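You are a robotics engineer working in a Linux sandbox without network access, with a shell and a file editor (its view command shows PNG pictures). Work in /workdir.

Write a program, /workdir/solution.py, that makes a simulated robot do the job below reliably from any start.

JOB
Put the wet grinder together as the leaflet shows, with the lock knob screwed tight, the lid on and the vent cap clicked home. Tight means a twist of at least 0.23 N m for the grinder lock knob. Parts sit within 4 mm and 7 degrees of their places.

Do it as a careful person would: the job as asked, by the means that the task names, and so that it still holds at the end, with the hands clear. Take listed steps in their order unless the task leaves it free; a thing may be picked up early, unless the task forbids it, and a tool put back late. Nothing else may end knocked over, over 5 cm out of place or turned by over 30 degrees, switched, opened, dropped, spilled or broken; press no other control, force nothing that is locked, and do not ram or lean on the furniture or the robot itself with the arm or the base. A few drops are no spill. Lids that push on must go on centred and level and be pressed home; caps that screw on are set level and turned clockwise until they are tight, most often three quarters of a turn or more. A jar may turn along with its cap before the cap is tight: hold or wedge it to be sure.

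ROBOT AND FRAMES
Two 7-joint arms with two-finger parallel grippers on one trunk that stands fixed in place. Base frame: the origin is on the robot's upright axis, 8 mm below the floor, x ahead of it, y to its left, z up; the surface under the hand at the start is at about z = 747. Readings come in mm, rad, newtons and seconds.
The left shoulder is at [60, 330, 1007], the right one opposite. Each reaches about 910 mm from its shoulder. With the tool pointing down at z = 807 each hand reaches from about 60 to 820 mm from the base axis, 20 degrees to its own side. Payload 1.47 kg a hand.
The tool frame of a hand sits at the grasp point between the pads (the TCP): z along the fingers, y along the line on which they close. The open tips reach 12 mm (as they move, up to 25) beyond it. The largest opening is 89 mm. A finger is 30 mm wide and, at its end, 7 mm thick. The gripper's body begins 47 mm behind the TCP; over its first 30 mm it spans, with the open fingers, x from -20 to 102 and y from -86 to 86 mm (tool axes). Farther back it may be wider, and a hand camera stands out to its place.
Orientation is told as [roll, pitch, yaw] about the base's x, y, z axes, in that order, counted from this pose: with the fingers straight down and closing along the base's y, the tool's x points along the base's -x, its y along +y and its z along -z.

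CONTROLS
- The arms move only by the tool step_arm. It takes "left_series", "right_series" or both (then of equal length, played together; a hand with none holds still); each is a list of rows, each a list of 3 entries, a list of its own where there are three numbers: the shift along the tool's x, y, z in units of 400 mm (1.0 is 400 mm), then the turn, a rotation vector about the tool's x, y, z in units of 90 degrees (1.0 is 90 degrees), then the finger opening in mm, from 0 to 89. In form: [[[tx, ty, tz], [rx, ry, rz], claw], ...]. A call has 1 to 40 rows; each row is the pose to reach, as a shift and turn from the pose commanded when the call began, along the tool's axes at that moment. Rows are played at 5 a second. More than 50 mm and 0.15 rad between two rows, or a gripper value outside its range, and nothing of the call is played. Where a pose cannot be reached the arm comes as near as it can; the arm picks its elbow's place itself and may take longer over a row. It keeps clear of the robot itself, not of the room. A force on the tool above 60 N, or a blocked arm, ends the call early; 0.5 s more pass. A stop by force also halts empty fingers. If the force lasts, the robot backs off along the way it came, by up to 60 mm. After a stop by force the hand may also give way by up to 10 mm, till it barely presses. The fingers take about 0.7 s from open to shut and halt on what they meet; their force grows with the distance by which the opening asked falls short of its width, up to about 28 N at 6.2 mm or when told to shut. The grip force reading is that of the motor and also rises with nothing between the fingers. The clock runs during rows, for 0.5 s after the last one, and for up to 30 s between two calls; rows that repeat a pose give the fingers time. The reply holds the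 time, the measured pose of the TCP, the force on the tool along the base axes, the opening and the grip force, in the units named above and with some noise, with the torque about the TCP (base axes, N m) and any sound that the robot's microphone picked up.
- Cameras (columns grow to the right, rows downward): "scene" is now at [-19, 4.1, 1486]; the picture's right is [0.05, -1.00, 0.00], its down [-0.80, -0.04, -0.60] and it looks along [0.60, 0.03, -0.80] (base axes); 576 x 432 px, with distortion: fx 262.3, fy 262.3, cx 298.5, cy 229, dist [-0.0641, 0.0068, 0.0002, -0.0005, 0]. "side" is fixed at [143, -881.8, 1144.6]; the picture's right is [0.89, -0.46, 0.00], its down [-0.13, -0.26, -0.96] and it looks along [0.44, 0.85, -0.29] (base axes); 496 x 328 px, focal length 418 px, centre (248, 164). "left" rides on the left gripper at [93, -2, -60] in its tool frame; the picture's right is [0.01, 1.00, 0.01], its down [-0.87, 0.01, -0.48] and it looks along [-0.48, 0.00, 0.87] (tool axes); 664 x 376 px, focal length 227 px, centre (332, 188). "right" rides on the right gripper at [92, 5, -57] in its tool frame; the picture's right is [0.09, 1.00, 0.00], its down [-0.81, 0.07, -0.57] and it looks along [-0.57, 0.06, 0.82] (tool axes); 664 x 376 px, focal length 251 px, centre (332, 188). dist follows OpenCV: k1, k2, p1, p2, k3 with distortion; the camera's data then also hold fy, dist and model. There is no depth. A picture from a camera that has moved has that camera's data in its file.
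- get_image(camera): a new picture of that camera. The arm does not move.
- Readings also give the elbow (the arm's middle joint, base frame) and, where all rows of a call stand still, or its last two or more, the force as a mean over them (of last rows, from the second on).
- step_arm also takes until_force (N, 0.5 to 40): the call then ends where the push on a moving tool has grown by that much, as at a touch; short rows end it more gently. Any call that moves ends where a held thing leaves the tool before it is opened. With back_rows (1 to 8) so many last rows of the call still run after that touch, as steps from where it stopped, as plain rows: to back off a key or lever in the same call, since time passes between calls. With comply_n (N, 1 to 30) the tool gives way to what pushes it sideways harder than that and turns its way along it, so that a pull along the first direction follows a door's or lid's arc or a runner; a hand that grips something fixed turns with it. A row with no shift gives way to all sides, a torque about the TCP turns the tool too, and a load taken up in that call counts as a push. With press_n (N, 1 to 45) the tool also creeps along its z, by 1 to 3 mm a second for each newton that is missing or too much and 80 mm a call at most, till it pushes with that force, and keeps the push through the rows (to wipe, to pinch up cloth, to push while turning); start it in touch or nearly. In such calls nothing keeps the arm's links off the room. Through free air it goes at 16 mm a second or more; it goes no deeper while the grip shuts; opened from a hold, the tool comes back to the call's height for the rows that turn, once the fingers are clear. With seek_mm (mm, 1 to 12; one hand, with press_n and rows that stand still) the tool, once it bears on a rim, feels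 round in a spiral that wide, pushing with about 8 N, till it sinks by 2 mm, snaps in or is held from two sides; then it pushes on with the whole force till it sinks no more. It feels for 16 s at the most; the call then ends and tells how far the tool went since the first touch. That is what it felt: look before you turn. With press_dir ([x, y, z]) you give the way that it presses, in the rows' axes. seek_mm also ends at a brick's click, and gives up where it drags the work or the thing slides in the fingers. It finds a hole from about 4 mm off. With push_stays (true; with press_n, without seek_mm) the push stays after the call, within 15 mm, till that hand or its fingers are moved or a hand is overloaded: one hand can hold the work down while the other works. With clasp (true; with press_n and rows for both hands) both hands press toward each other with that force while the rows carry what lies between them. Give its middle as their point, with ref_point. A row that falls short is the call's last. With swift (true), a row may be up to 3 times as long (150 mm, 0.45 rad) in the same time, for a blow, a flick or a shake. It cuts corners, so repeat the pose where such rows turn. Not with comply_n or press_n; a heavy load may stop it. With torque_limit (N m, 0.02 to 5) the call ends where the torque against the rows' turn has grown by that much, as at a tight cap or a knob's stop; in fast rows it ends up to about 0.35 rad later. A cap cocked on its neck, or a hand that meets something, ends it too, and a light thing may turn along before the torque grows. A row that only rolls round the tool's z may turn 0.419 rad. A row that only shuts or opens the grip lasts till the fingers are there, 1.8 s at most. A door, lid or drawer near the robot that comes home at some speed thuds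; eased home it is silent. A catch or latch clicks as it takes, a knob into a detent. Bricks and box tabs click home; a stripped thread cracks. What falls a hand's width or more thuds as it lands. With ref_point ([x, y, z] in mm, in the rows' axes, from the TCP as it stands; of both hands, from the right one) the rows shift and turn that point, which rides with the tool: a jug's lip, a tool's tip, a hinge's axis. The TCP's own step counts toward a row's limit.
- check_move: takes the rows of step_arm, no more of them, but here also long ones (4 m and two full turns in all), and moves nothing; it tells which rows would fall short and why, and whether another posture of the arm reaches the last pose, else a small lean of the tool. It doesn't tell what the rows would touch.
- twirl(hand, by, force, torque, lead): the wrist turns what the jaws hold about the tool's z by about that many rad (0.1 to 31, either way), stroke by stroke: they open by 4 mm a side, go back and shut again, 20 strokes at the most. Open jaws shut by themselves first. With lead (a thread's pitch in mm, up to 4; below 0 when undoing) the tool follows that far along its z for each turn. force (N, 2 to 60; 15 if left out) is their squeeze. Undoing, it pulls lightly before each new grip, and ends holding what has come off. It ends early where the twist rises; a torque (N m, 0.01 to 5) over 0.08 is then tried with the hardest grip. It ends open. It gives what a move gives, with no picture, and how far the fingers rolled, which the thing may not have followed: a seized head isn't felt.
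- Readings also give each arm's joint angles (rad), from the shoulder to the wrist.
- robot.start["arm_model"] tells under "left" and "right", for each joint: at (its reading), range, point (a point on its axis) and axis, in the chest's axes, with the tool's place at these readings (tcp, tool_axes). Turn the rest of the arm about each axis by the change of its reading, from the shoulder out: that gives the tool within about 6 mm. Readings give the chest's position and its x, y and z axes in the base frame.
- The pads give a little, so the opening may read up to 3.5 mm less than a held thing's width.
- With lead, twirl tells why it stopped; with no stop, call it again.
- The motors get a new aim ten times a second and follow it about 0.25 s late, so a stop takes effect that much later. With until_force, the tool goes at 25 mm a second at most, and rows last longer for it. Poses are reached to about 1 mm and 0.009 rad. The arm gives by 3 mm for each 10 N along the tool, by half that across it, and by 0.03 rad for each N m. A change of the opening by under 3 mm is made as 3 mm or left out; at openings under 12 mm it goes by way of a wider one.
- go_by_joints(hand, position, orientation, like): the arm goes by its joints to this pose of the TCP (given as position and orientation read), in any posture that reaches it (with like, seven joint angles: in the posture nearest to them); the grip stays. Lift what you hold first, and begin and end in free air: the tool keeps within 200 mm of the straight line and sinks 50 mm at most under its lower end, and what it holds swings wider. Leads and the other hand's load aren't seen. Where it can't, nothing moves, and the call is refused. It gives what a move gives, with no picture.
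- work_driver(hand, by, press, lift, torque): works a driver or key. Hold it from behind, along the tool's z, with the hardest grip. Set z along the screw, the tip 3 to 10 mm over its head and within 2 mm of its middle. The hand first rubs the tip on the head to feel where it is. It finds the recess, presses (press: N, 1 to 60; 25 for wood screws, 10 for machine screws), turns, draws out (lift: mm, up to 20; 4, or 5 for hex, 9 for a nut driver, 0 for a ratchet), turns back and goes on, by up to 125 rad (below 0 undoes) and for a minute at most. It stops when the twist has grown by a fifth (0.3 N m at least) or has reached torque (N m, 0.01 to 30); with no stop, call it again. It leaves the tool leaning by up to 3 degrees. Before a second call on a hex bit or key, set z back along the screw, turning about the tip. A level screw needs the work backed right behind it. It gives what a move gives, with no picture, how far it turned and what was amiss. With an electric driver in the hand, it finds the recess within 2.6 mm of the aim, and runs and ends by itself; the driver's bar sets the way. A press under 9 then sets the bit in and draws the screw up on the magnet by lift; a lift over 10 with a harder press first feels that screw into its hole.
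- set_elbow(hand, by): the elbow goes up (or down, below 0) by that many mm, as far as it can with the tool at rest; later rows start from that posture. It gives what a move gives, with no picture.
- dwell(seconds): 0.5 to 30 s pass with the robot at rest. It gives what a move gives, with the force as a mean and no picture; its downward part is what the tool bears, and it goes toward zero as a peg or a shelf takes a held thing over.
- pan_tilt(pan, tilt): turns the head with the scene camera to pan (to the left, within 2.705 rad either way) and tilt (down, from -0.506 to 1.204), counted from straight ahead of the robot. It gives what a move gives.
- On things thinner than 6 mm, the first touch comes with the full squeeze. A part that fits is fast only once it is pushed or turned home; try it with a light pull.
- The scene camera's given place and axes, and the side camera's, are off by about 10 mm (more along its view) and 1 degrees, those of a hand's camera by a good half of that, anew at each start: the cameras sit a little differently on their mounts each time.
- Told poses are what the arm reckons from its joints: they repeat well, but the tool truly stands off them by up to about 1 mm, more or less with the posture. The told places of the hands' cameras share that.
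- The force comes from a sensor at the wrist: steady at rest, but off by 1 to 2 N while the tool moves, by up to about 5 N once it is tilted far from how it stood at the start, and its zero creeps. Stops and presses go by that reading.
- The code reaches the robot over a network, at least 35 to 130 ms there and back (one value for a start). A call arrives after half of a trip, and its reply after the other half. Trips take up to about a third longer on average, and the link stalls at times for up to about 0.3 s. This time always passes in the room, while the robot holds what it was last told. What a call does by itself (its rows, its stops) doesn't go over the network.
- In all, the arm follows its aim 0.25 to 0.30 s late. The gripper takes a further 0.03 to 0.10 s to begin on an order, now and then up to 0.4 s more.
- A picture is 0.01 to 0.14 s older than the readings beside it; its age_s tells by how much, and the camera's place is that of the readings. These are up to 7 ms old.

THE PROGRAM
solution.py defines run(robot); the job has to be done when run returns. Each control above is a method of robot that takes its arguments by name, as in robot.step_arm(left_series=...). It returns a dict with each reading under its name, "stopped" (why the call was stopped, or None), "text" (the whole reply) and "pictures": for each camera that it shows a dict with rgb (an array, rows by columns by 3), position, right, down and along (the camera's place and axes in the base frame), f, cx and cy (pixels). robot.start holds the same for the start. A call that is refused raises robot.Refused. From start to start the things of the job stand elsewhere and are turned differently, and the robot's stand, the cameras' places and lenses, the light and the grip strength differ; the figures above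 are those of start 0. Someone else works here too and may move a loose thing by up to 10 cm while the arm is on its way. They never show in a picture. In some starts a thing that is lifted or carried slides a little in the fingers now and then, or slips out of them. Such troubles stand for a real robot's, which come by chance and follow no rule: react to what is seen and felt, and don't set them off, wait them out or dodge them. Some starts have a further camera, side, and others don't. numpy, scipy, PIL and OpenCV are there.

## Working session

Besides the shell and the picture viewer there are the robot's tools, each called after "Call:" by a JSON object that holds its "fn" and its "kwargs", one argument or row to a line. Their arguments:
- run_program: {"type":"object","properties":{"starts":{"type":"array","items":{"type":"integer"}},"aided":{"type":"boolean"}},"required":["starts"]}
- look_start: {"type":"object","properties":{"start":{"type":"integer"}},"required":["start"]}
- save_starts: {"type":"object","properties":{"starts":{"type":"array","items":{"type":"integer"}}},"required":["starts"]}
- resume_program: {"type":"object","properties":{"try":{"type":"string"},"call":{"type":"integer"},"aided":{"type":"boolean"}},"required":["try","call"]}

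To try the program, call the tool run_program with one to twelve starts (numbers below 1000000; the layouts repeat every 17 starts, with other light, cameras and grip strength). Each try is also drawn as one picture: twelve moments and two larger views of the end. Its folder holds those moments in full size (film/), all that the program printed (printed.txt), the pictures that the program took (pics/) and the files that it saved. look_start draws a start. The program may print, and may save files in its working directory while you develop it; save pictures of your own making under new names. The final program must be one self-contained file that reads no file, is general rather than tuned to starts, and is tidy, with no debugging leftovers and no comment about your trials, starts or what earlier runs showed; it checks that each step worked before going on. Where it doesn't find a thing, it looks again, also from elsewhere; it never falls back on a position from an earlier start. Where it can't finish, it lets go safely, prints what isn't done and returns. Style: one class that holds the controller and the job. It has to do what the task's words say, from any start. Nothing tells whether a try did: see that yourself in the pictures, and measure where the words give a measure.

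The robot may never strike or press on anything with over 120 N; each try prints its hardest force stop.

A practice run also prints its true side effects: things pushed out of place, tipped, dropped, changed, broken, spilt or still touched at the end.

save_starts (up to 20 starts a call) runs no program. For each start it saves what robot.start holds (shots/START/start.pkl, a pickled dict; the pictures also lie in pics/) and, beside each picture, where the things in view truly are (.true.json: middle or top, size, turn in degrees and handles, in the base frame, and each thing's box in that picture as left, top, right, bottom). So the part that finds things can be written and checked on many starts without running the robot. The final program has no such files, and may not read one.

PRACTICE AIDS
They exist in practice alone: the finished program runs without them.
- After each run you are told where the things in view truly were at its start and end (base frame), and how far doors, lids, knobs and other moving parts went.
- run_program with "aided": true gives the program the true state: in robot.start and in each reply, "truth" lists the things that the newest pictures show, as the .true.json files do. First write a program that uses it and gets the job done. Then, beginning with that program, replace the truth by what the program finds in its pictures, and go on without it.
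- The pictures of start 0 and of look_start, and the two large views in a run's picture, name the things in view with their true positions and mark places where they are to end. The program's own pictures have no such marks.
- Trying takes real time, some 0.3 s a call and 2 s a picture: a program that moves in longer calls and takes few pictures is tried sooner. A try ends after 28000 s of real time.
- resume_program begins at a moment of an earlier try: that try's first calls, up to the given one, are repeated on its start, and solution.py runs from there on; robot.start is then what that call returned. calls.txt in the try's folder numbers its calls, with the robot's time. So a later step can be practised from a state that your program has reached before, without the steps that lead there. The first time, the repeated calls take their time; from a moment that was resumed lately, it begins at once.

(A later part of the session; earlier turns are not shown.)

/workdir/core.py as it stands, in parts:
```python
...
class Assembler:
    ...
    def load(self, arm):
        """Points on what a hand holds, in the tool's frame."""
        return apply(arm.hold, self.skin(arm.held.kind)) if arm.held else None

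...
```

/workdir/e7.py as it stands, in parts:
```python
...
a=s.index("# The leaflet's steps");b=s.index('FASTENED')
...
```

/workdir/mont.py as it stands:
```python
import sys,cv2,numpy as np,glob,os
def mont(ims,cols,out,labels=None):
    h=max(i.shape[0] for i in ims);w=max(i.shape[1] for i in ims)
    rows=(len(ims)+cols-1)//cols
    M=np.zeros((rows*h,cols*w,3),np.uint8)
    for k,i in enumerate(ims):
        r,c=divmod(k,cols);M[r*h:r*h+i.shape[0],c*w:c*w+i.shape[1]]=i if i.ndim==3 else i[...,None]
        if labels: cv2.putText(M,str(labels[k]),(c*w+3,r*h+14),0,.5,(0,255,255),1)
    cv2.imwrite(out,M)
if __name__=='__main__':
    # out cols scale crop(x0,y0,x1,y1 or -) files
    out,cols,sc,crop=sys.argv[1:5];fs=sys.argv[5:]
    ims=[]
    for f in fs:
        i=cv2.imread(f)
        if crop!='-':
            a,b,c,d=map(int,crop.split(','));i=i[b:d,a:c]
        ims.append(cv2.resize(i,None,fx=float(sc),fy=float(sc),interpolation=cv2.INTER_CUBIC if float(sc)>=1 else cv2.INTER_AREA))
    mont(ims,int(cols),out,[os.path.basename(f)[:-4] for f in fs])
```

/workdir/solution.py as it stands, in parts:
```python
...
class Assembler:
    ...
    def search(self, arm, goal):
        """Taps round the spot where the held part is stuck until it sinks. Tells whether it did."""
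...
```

View /workdir/v/a.png

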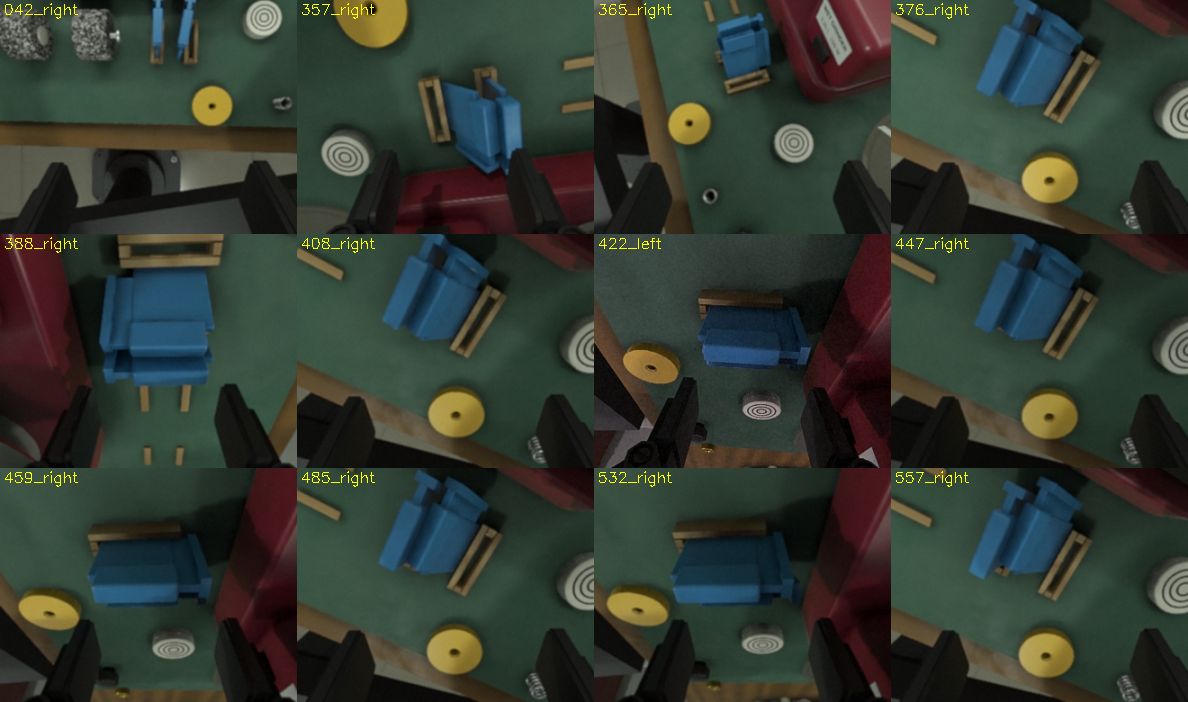

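View /workdir/v/b.png

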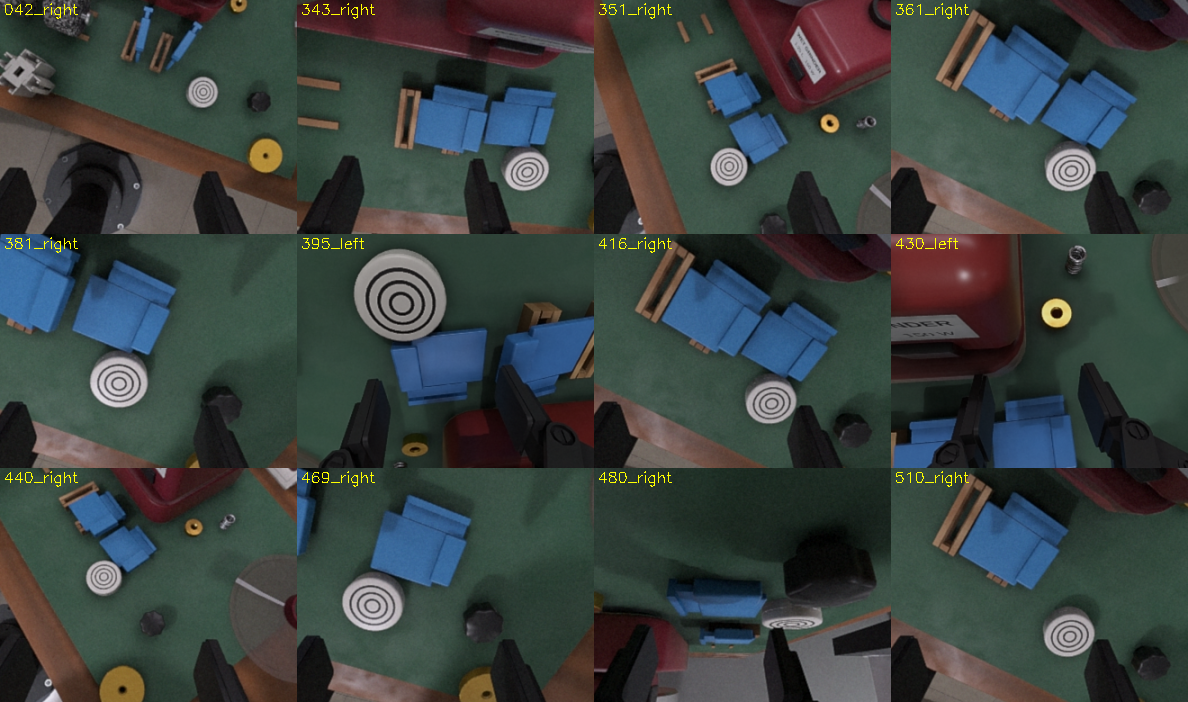

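```bash
cd /workdir && cat > t67.py <<'EOF'
import sys,json,glob,os,cv2,numpy as np
from mont import mont
run,last=sys.argv[1],int(sys.argv[2]);P=np.array(eval(sys.argv[3]),float)
T={int(l.split()[0]):l.split()[1] for l in open(f'runs/{run}/calls.txt') if l.split()[0].isdigit()}
ims=[];L=[]
for f in sorted(glob.glob(f'runs/{run}/pics/*t.json'),key=lambda f:int(os.path.basename(f).split('_')[0])):
    n=int(os.path.basename(f).split('_')[0])
    if n>last: break
    c=json.load(open(f));d=P-c['position'];z=d@c['along']
    if z<30: continue
    u,v=c['cx']+c['f']*(d@c['right'])/z,c['cy']+c['f']*(d@c['down'])/z
    if not(0<u<664 and 0<v<376): continue
    r=int(max(20,c['f']*75/z));im=np.pad(cv2.imread(f[:-5]+'.png'),((r,r),(r,r),(0,0)))
    ims.append(cv2.resize(im[int(v):int(v)+2*r,int(u):int(u)+2*r],(140,140),interpolation=cv2.INTER_CUBIC));L.append(f'{n} {T.get(n)}')
mont(ims,9,sys.argv[4],L)
EOF
cat runs/049_start126/pics/042_right.json | head -c 400; python t67.py 049_start126 360 "428,-200,785" v/a.png; python t67.py 049_start134 345 "538,-125,770" v/b.png; python -c "
import cv2,numpy as np
cv2.imwrite('v/a.png',np.vstack([cv2.imread('v/a.png'),np.zeros((12,1260,3),np.uint8),cv2.imread('v/b.png')]))"
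```

```text
{"position": [329.7, -164.1, 1077.2], "right": [-0.1736, -0.9837, -0.0472], "down": [-0.9844, 0.1719, 0.0379], "along": [-0.0292, 0.0531, -0.9982], "f": 231.0, "cx": 332.0, "cy": 188.0, "age_s": 0.078}
```

View /workdir/v/a.png

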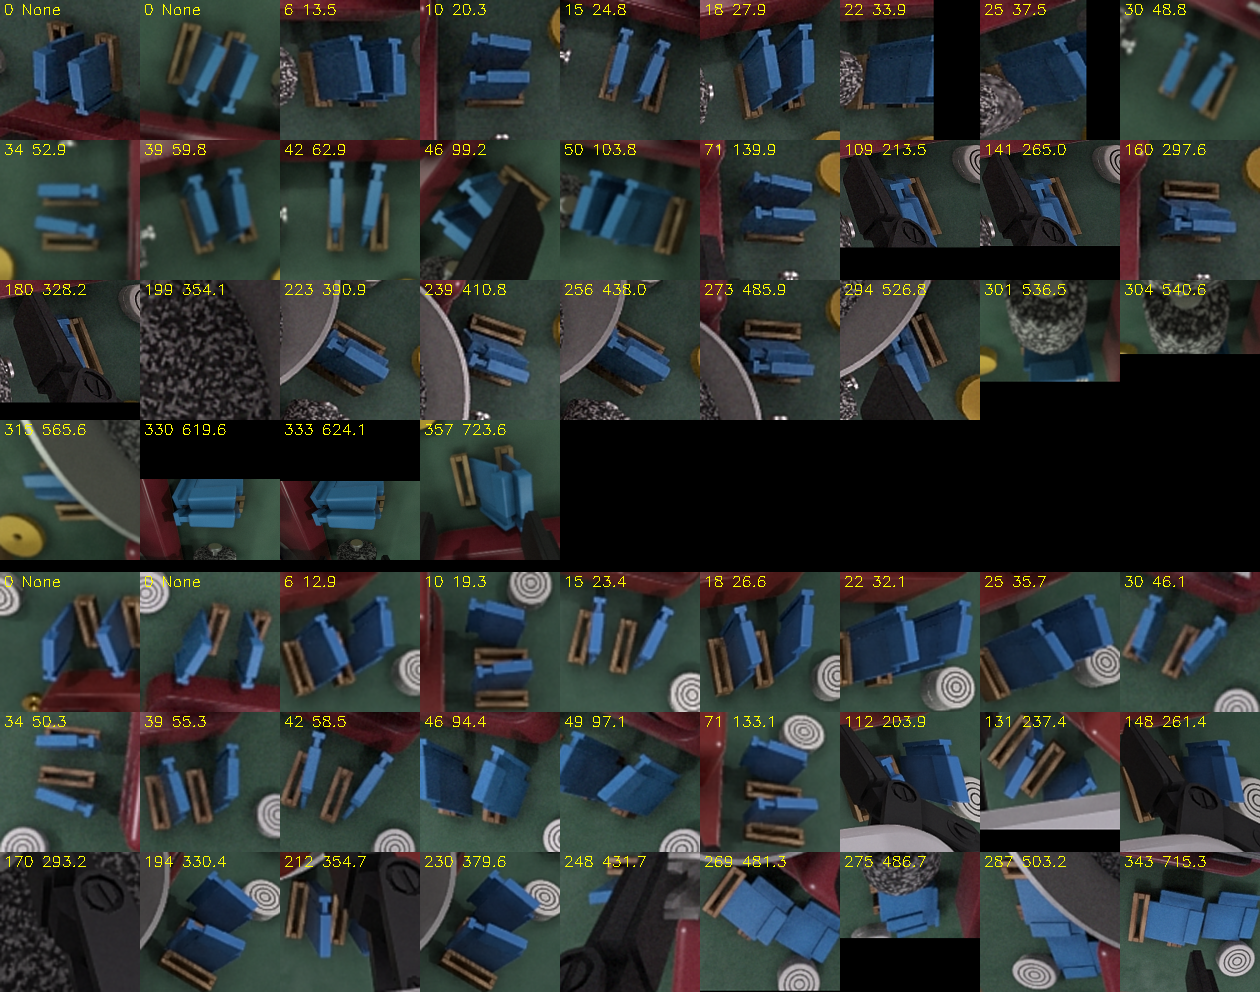

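```bash
cd /workdir && grep -n -E "^(TIGHT|.*\bTIGHT\b.* = )" solution.py | head -2; for d in runs/049_start1{25..35}; do echo ${d##*t} $(ls $d/pics | grep png | sort -n | tail -11 | sed 's/.png//; s/_left/L/; s/_right/R/' | tr '\n' ' '); done; python - <<'EOF'
import cv2,glob
from mont import mont
fs=[sorted(glob.glob(f'runs/049_start{s}/film/*'))[-1] for s in range(125,136)]
mont([cv2.resize(cv2.imread(f)[50:330,100:500],(320,224),interpolation=cv2.INTER_AREA) for f in fs],4,'v/a.png',list(range(125,136)))
import os
key=lambda f:int(os.path.basename(f).split('_')[0])
a=sorted(glob.glob('runs/049_start128/pics/*t.png'),key=key)[-10:-4]
b=[f for f in sorted(glob.glob('runs/049_start125/pics/*t.png'),key=key)][22:28]
mont([cv2.resize(cv2.imread(f),None,fx=.62,fy=.62,interpolation=cv2.INTER_AREA) for f in b+a],3,'v/b.png',[f[14:17]+' '+str(key(f)) for f in b+a])
EOF
python - <<'EOF'
import ast,re
src=open('solution.py').read();t=ast.parse(src)
names=[n.name for n in ast.walk(t) if isinstance(n,(ast.FunctionDef,ast.ClassDef))]+[x.id for n in t.body if isinstance(n,ast.Assign) for y in n.targets for x in ast.walk(y) if isinstance(x,ast.Name)]+[a.asname or a.name for n in t.body if isinstance(n,(ast.Import,ast.ImportFrom)) for a in n.names]
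print('unused',[n for n in names if len(re.findall(r'\b'+n+r'\b',src))<2]);print([n.name for n in t.body if isinstance(n,ast.ClassDef)])
print([l for l in src.splitlines() if re.search(r'(?i)truth|debug|pickle|open\(|trial|start \d|imwrite',l)])
EOF
```

```text
22:WIDE_OPEN, GENTLE, FIRM, TIGHT = 89.0, 7.0, 44.0, 0.42
125 731R 734R 737R 741R 744R 753R 773R 777R 780R 789R 810R
126 997R 1093R 1102R 1107R 1110R 1119R 1146R 1151R 1155R 1164R 1183R
127 712R 715R 724R 728R 731R 739R 764R 768R 771R 781R 801R
128 694L 742L 749R 752R 764R 768R 772R 776R 779R 788R 810R
129 593L 675L 685L 689L 692L 701L 720L 726R 729R 738R 762R
130 514R 624R 634R 638R 641R 650R 672R 676R 679R 689R 710R
131 756R 760R 769R 774R 777R 786R 810R 814R 817R 826R 846R
132 518R 820R 830R 834R 837R 845R 863R 867R 870R 880R 901R
133 704R 707R 716R 720R 723R 732R 751R 755R 758R 767R 788R
134 851R 854R 864R 868R 871R 880R 898R 902R 905R 914R 937R
135 720R 723R 733R 737R 740R 748R 768R 773R 776R 785R 806R
unused ['run', '__init__']
['Kind', 'Part', 'Setback', 'Hemmed', 'Assembler']
[]
```

View /workdir/v/a.png

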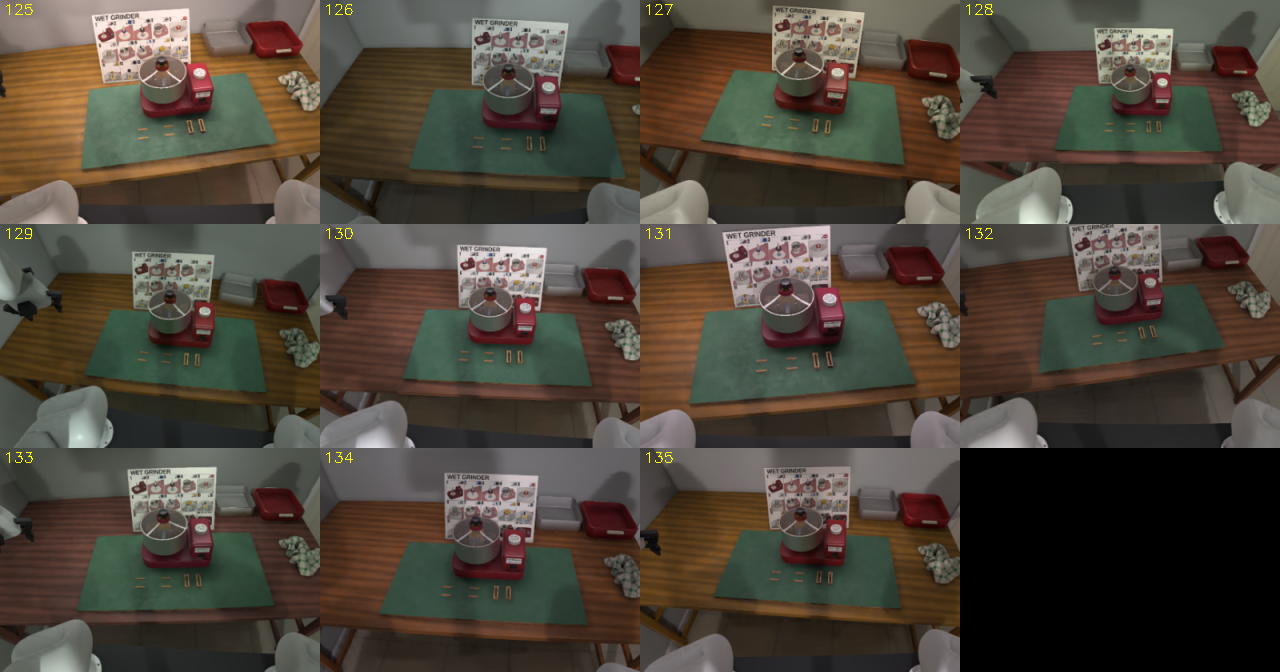

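View /workdir/v/b.png

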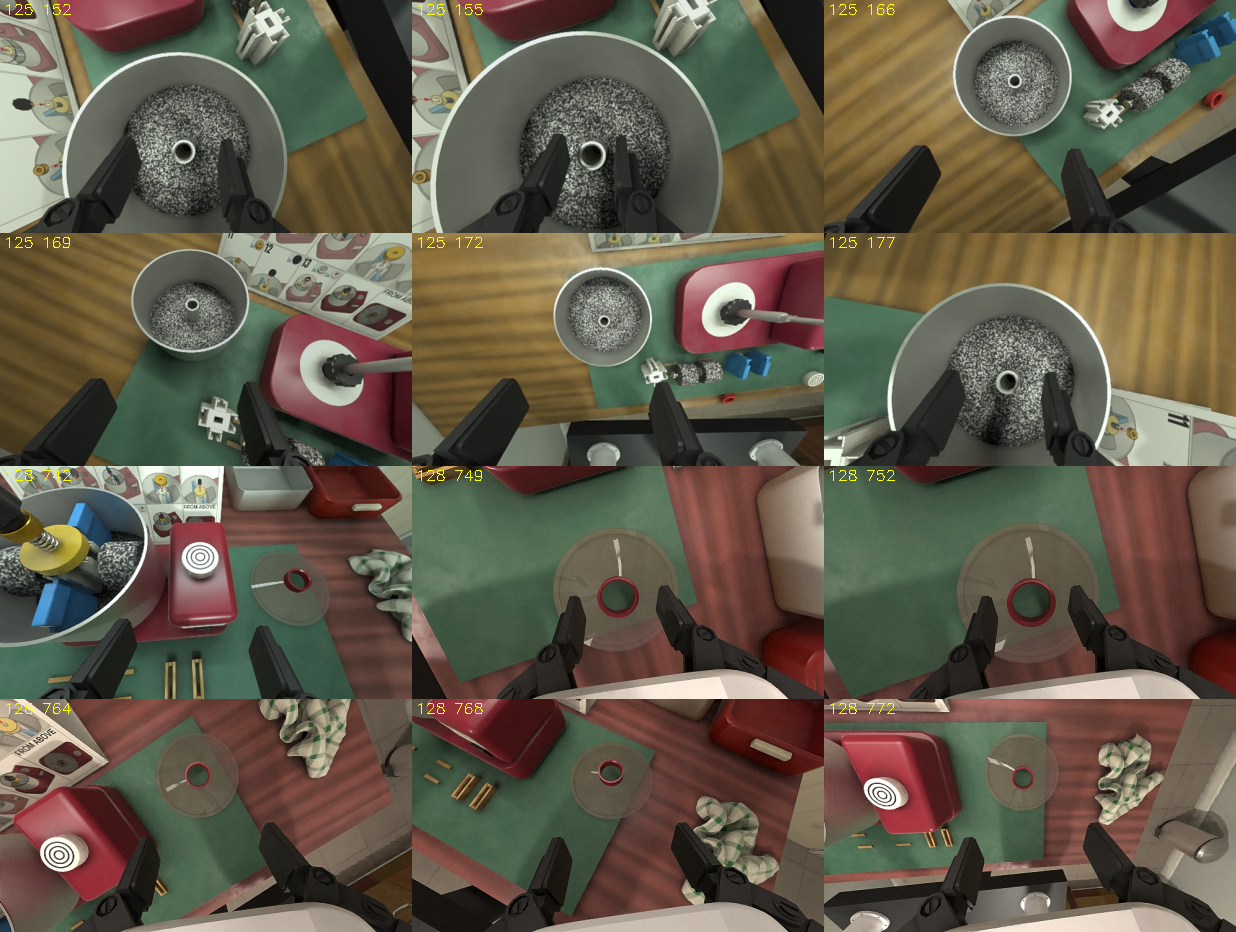

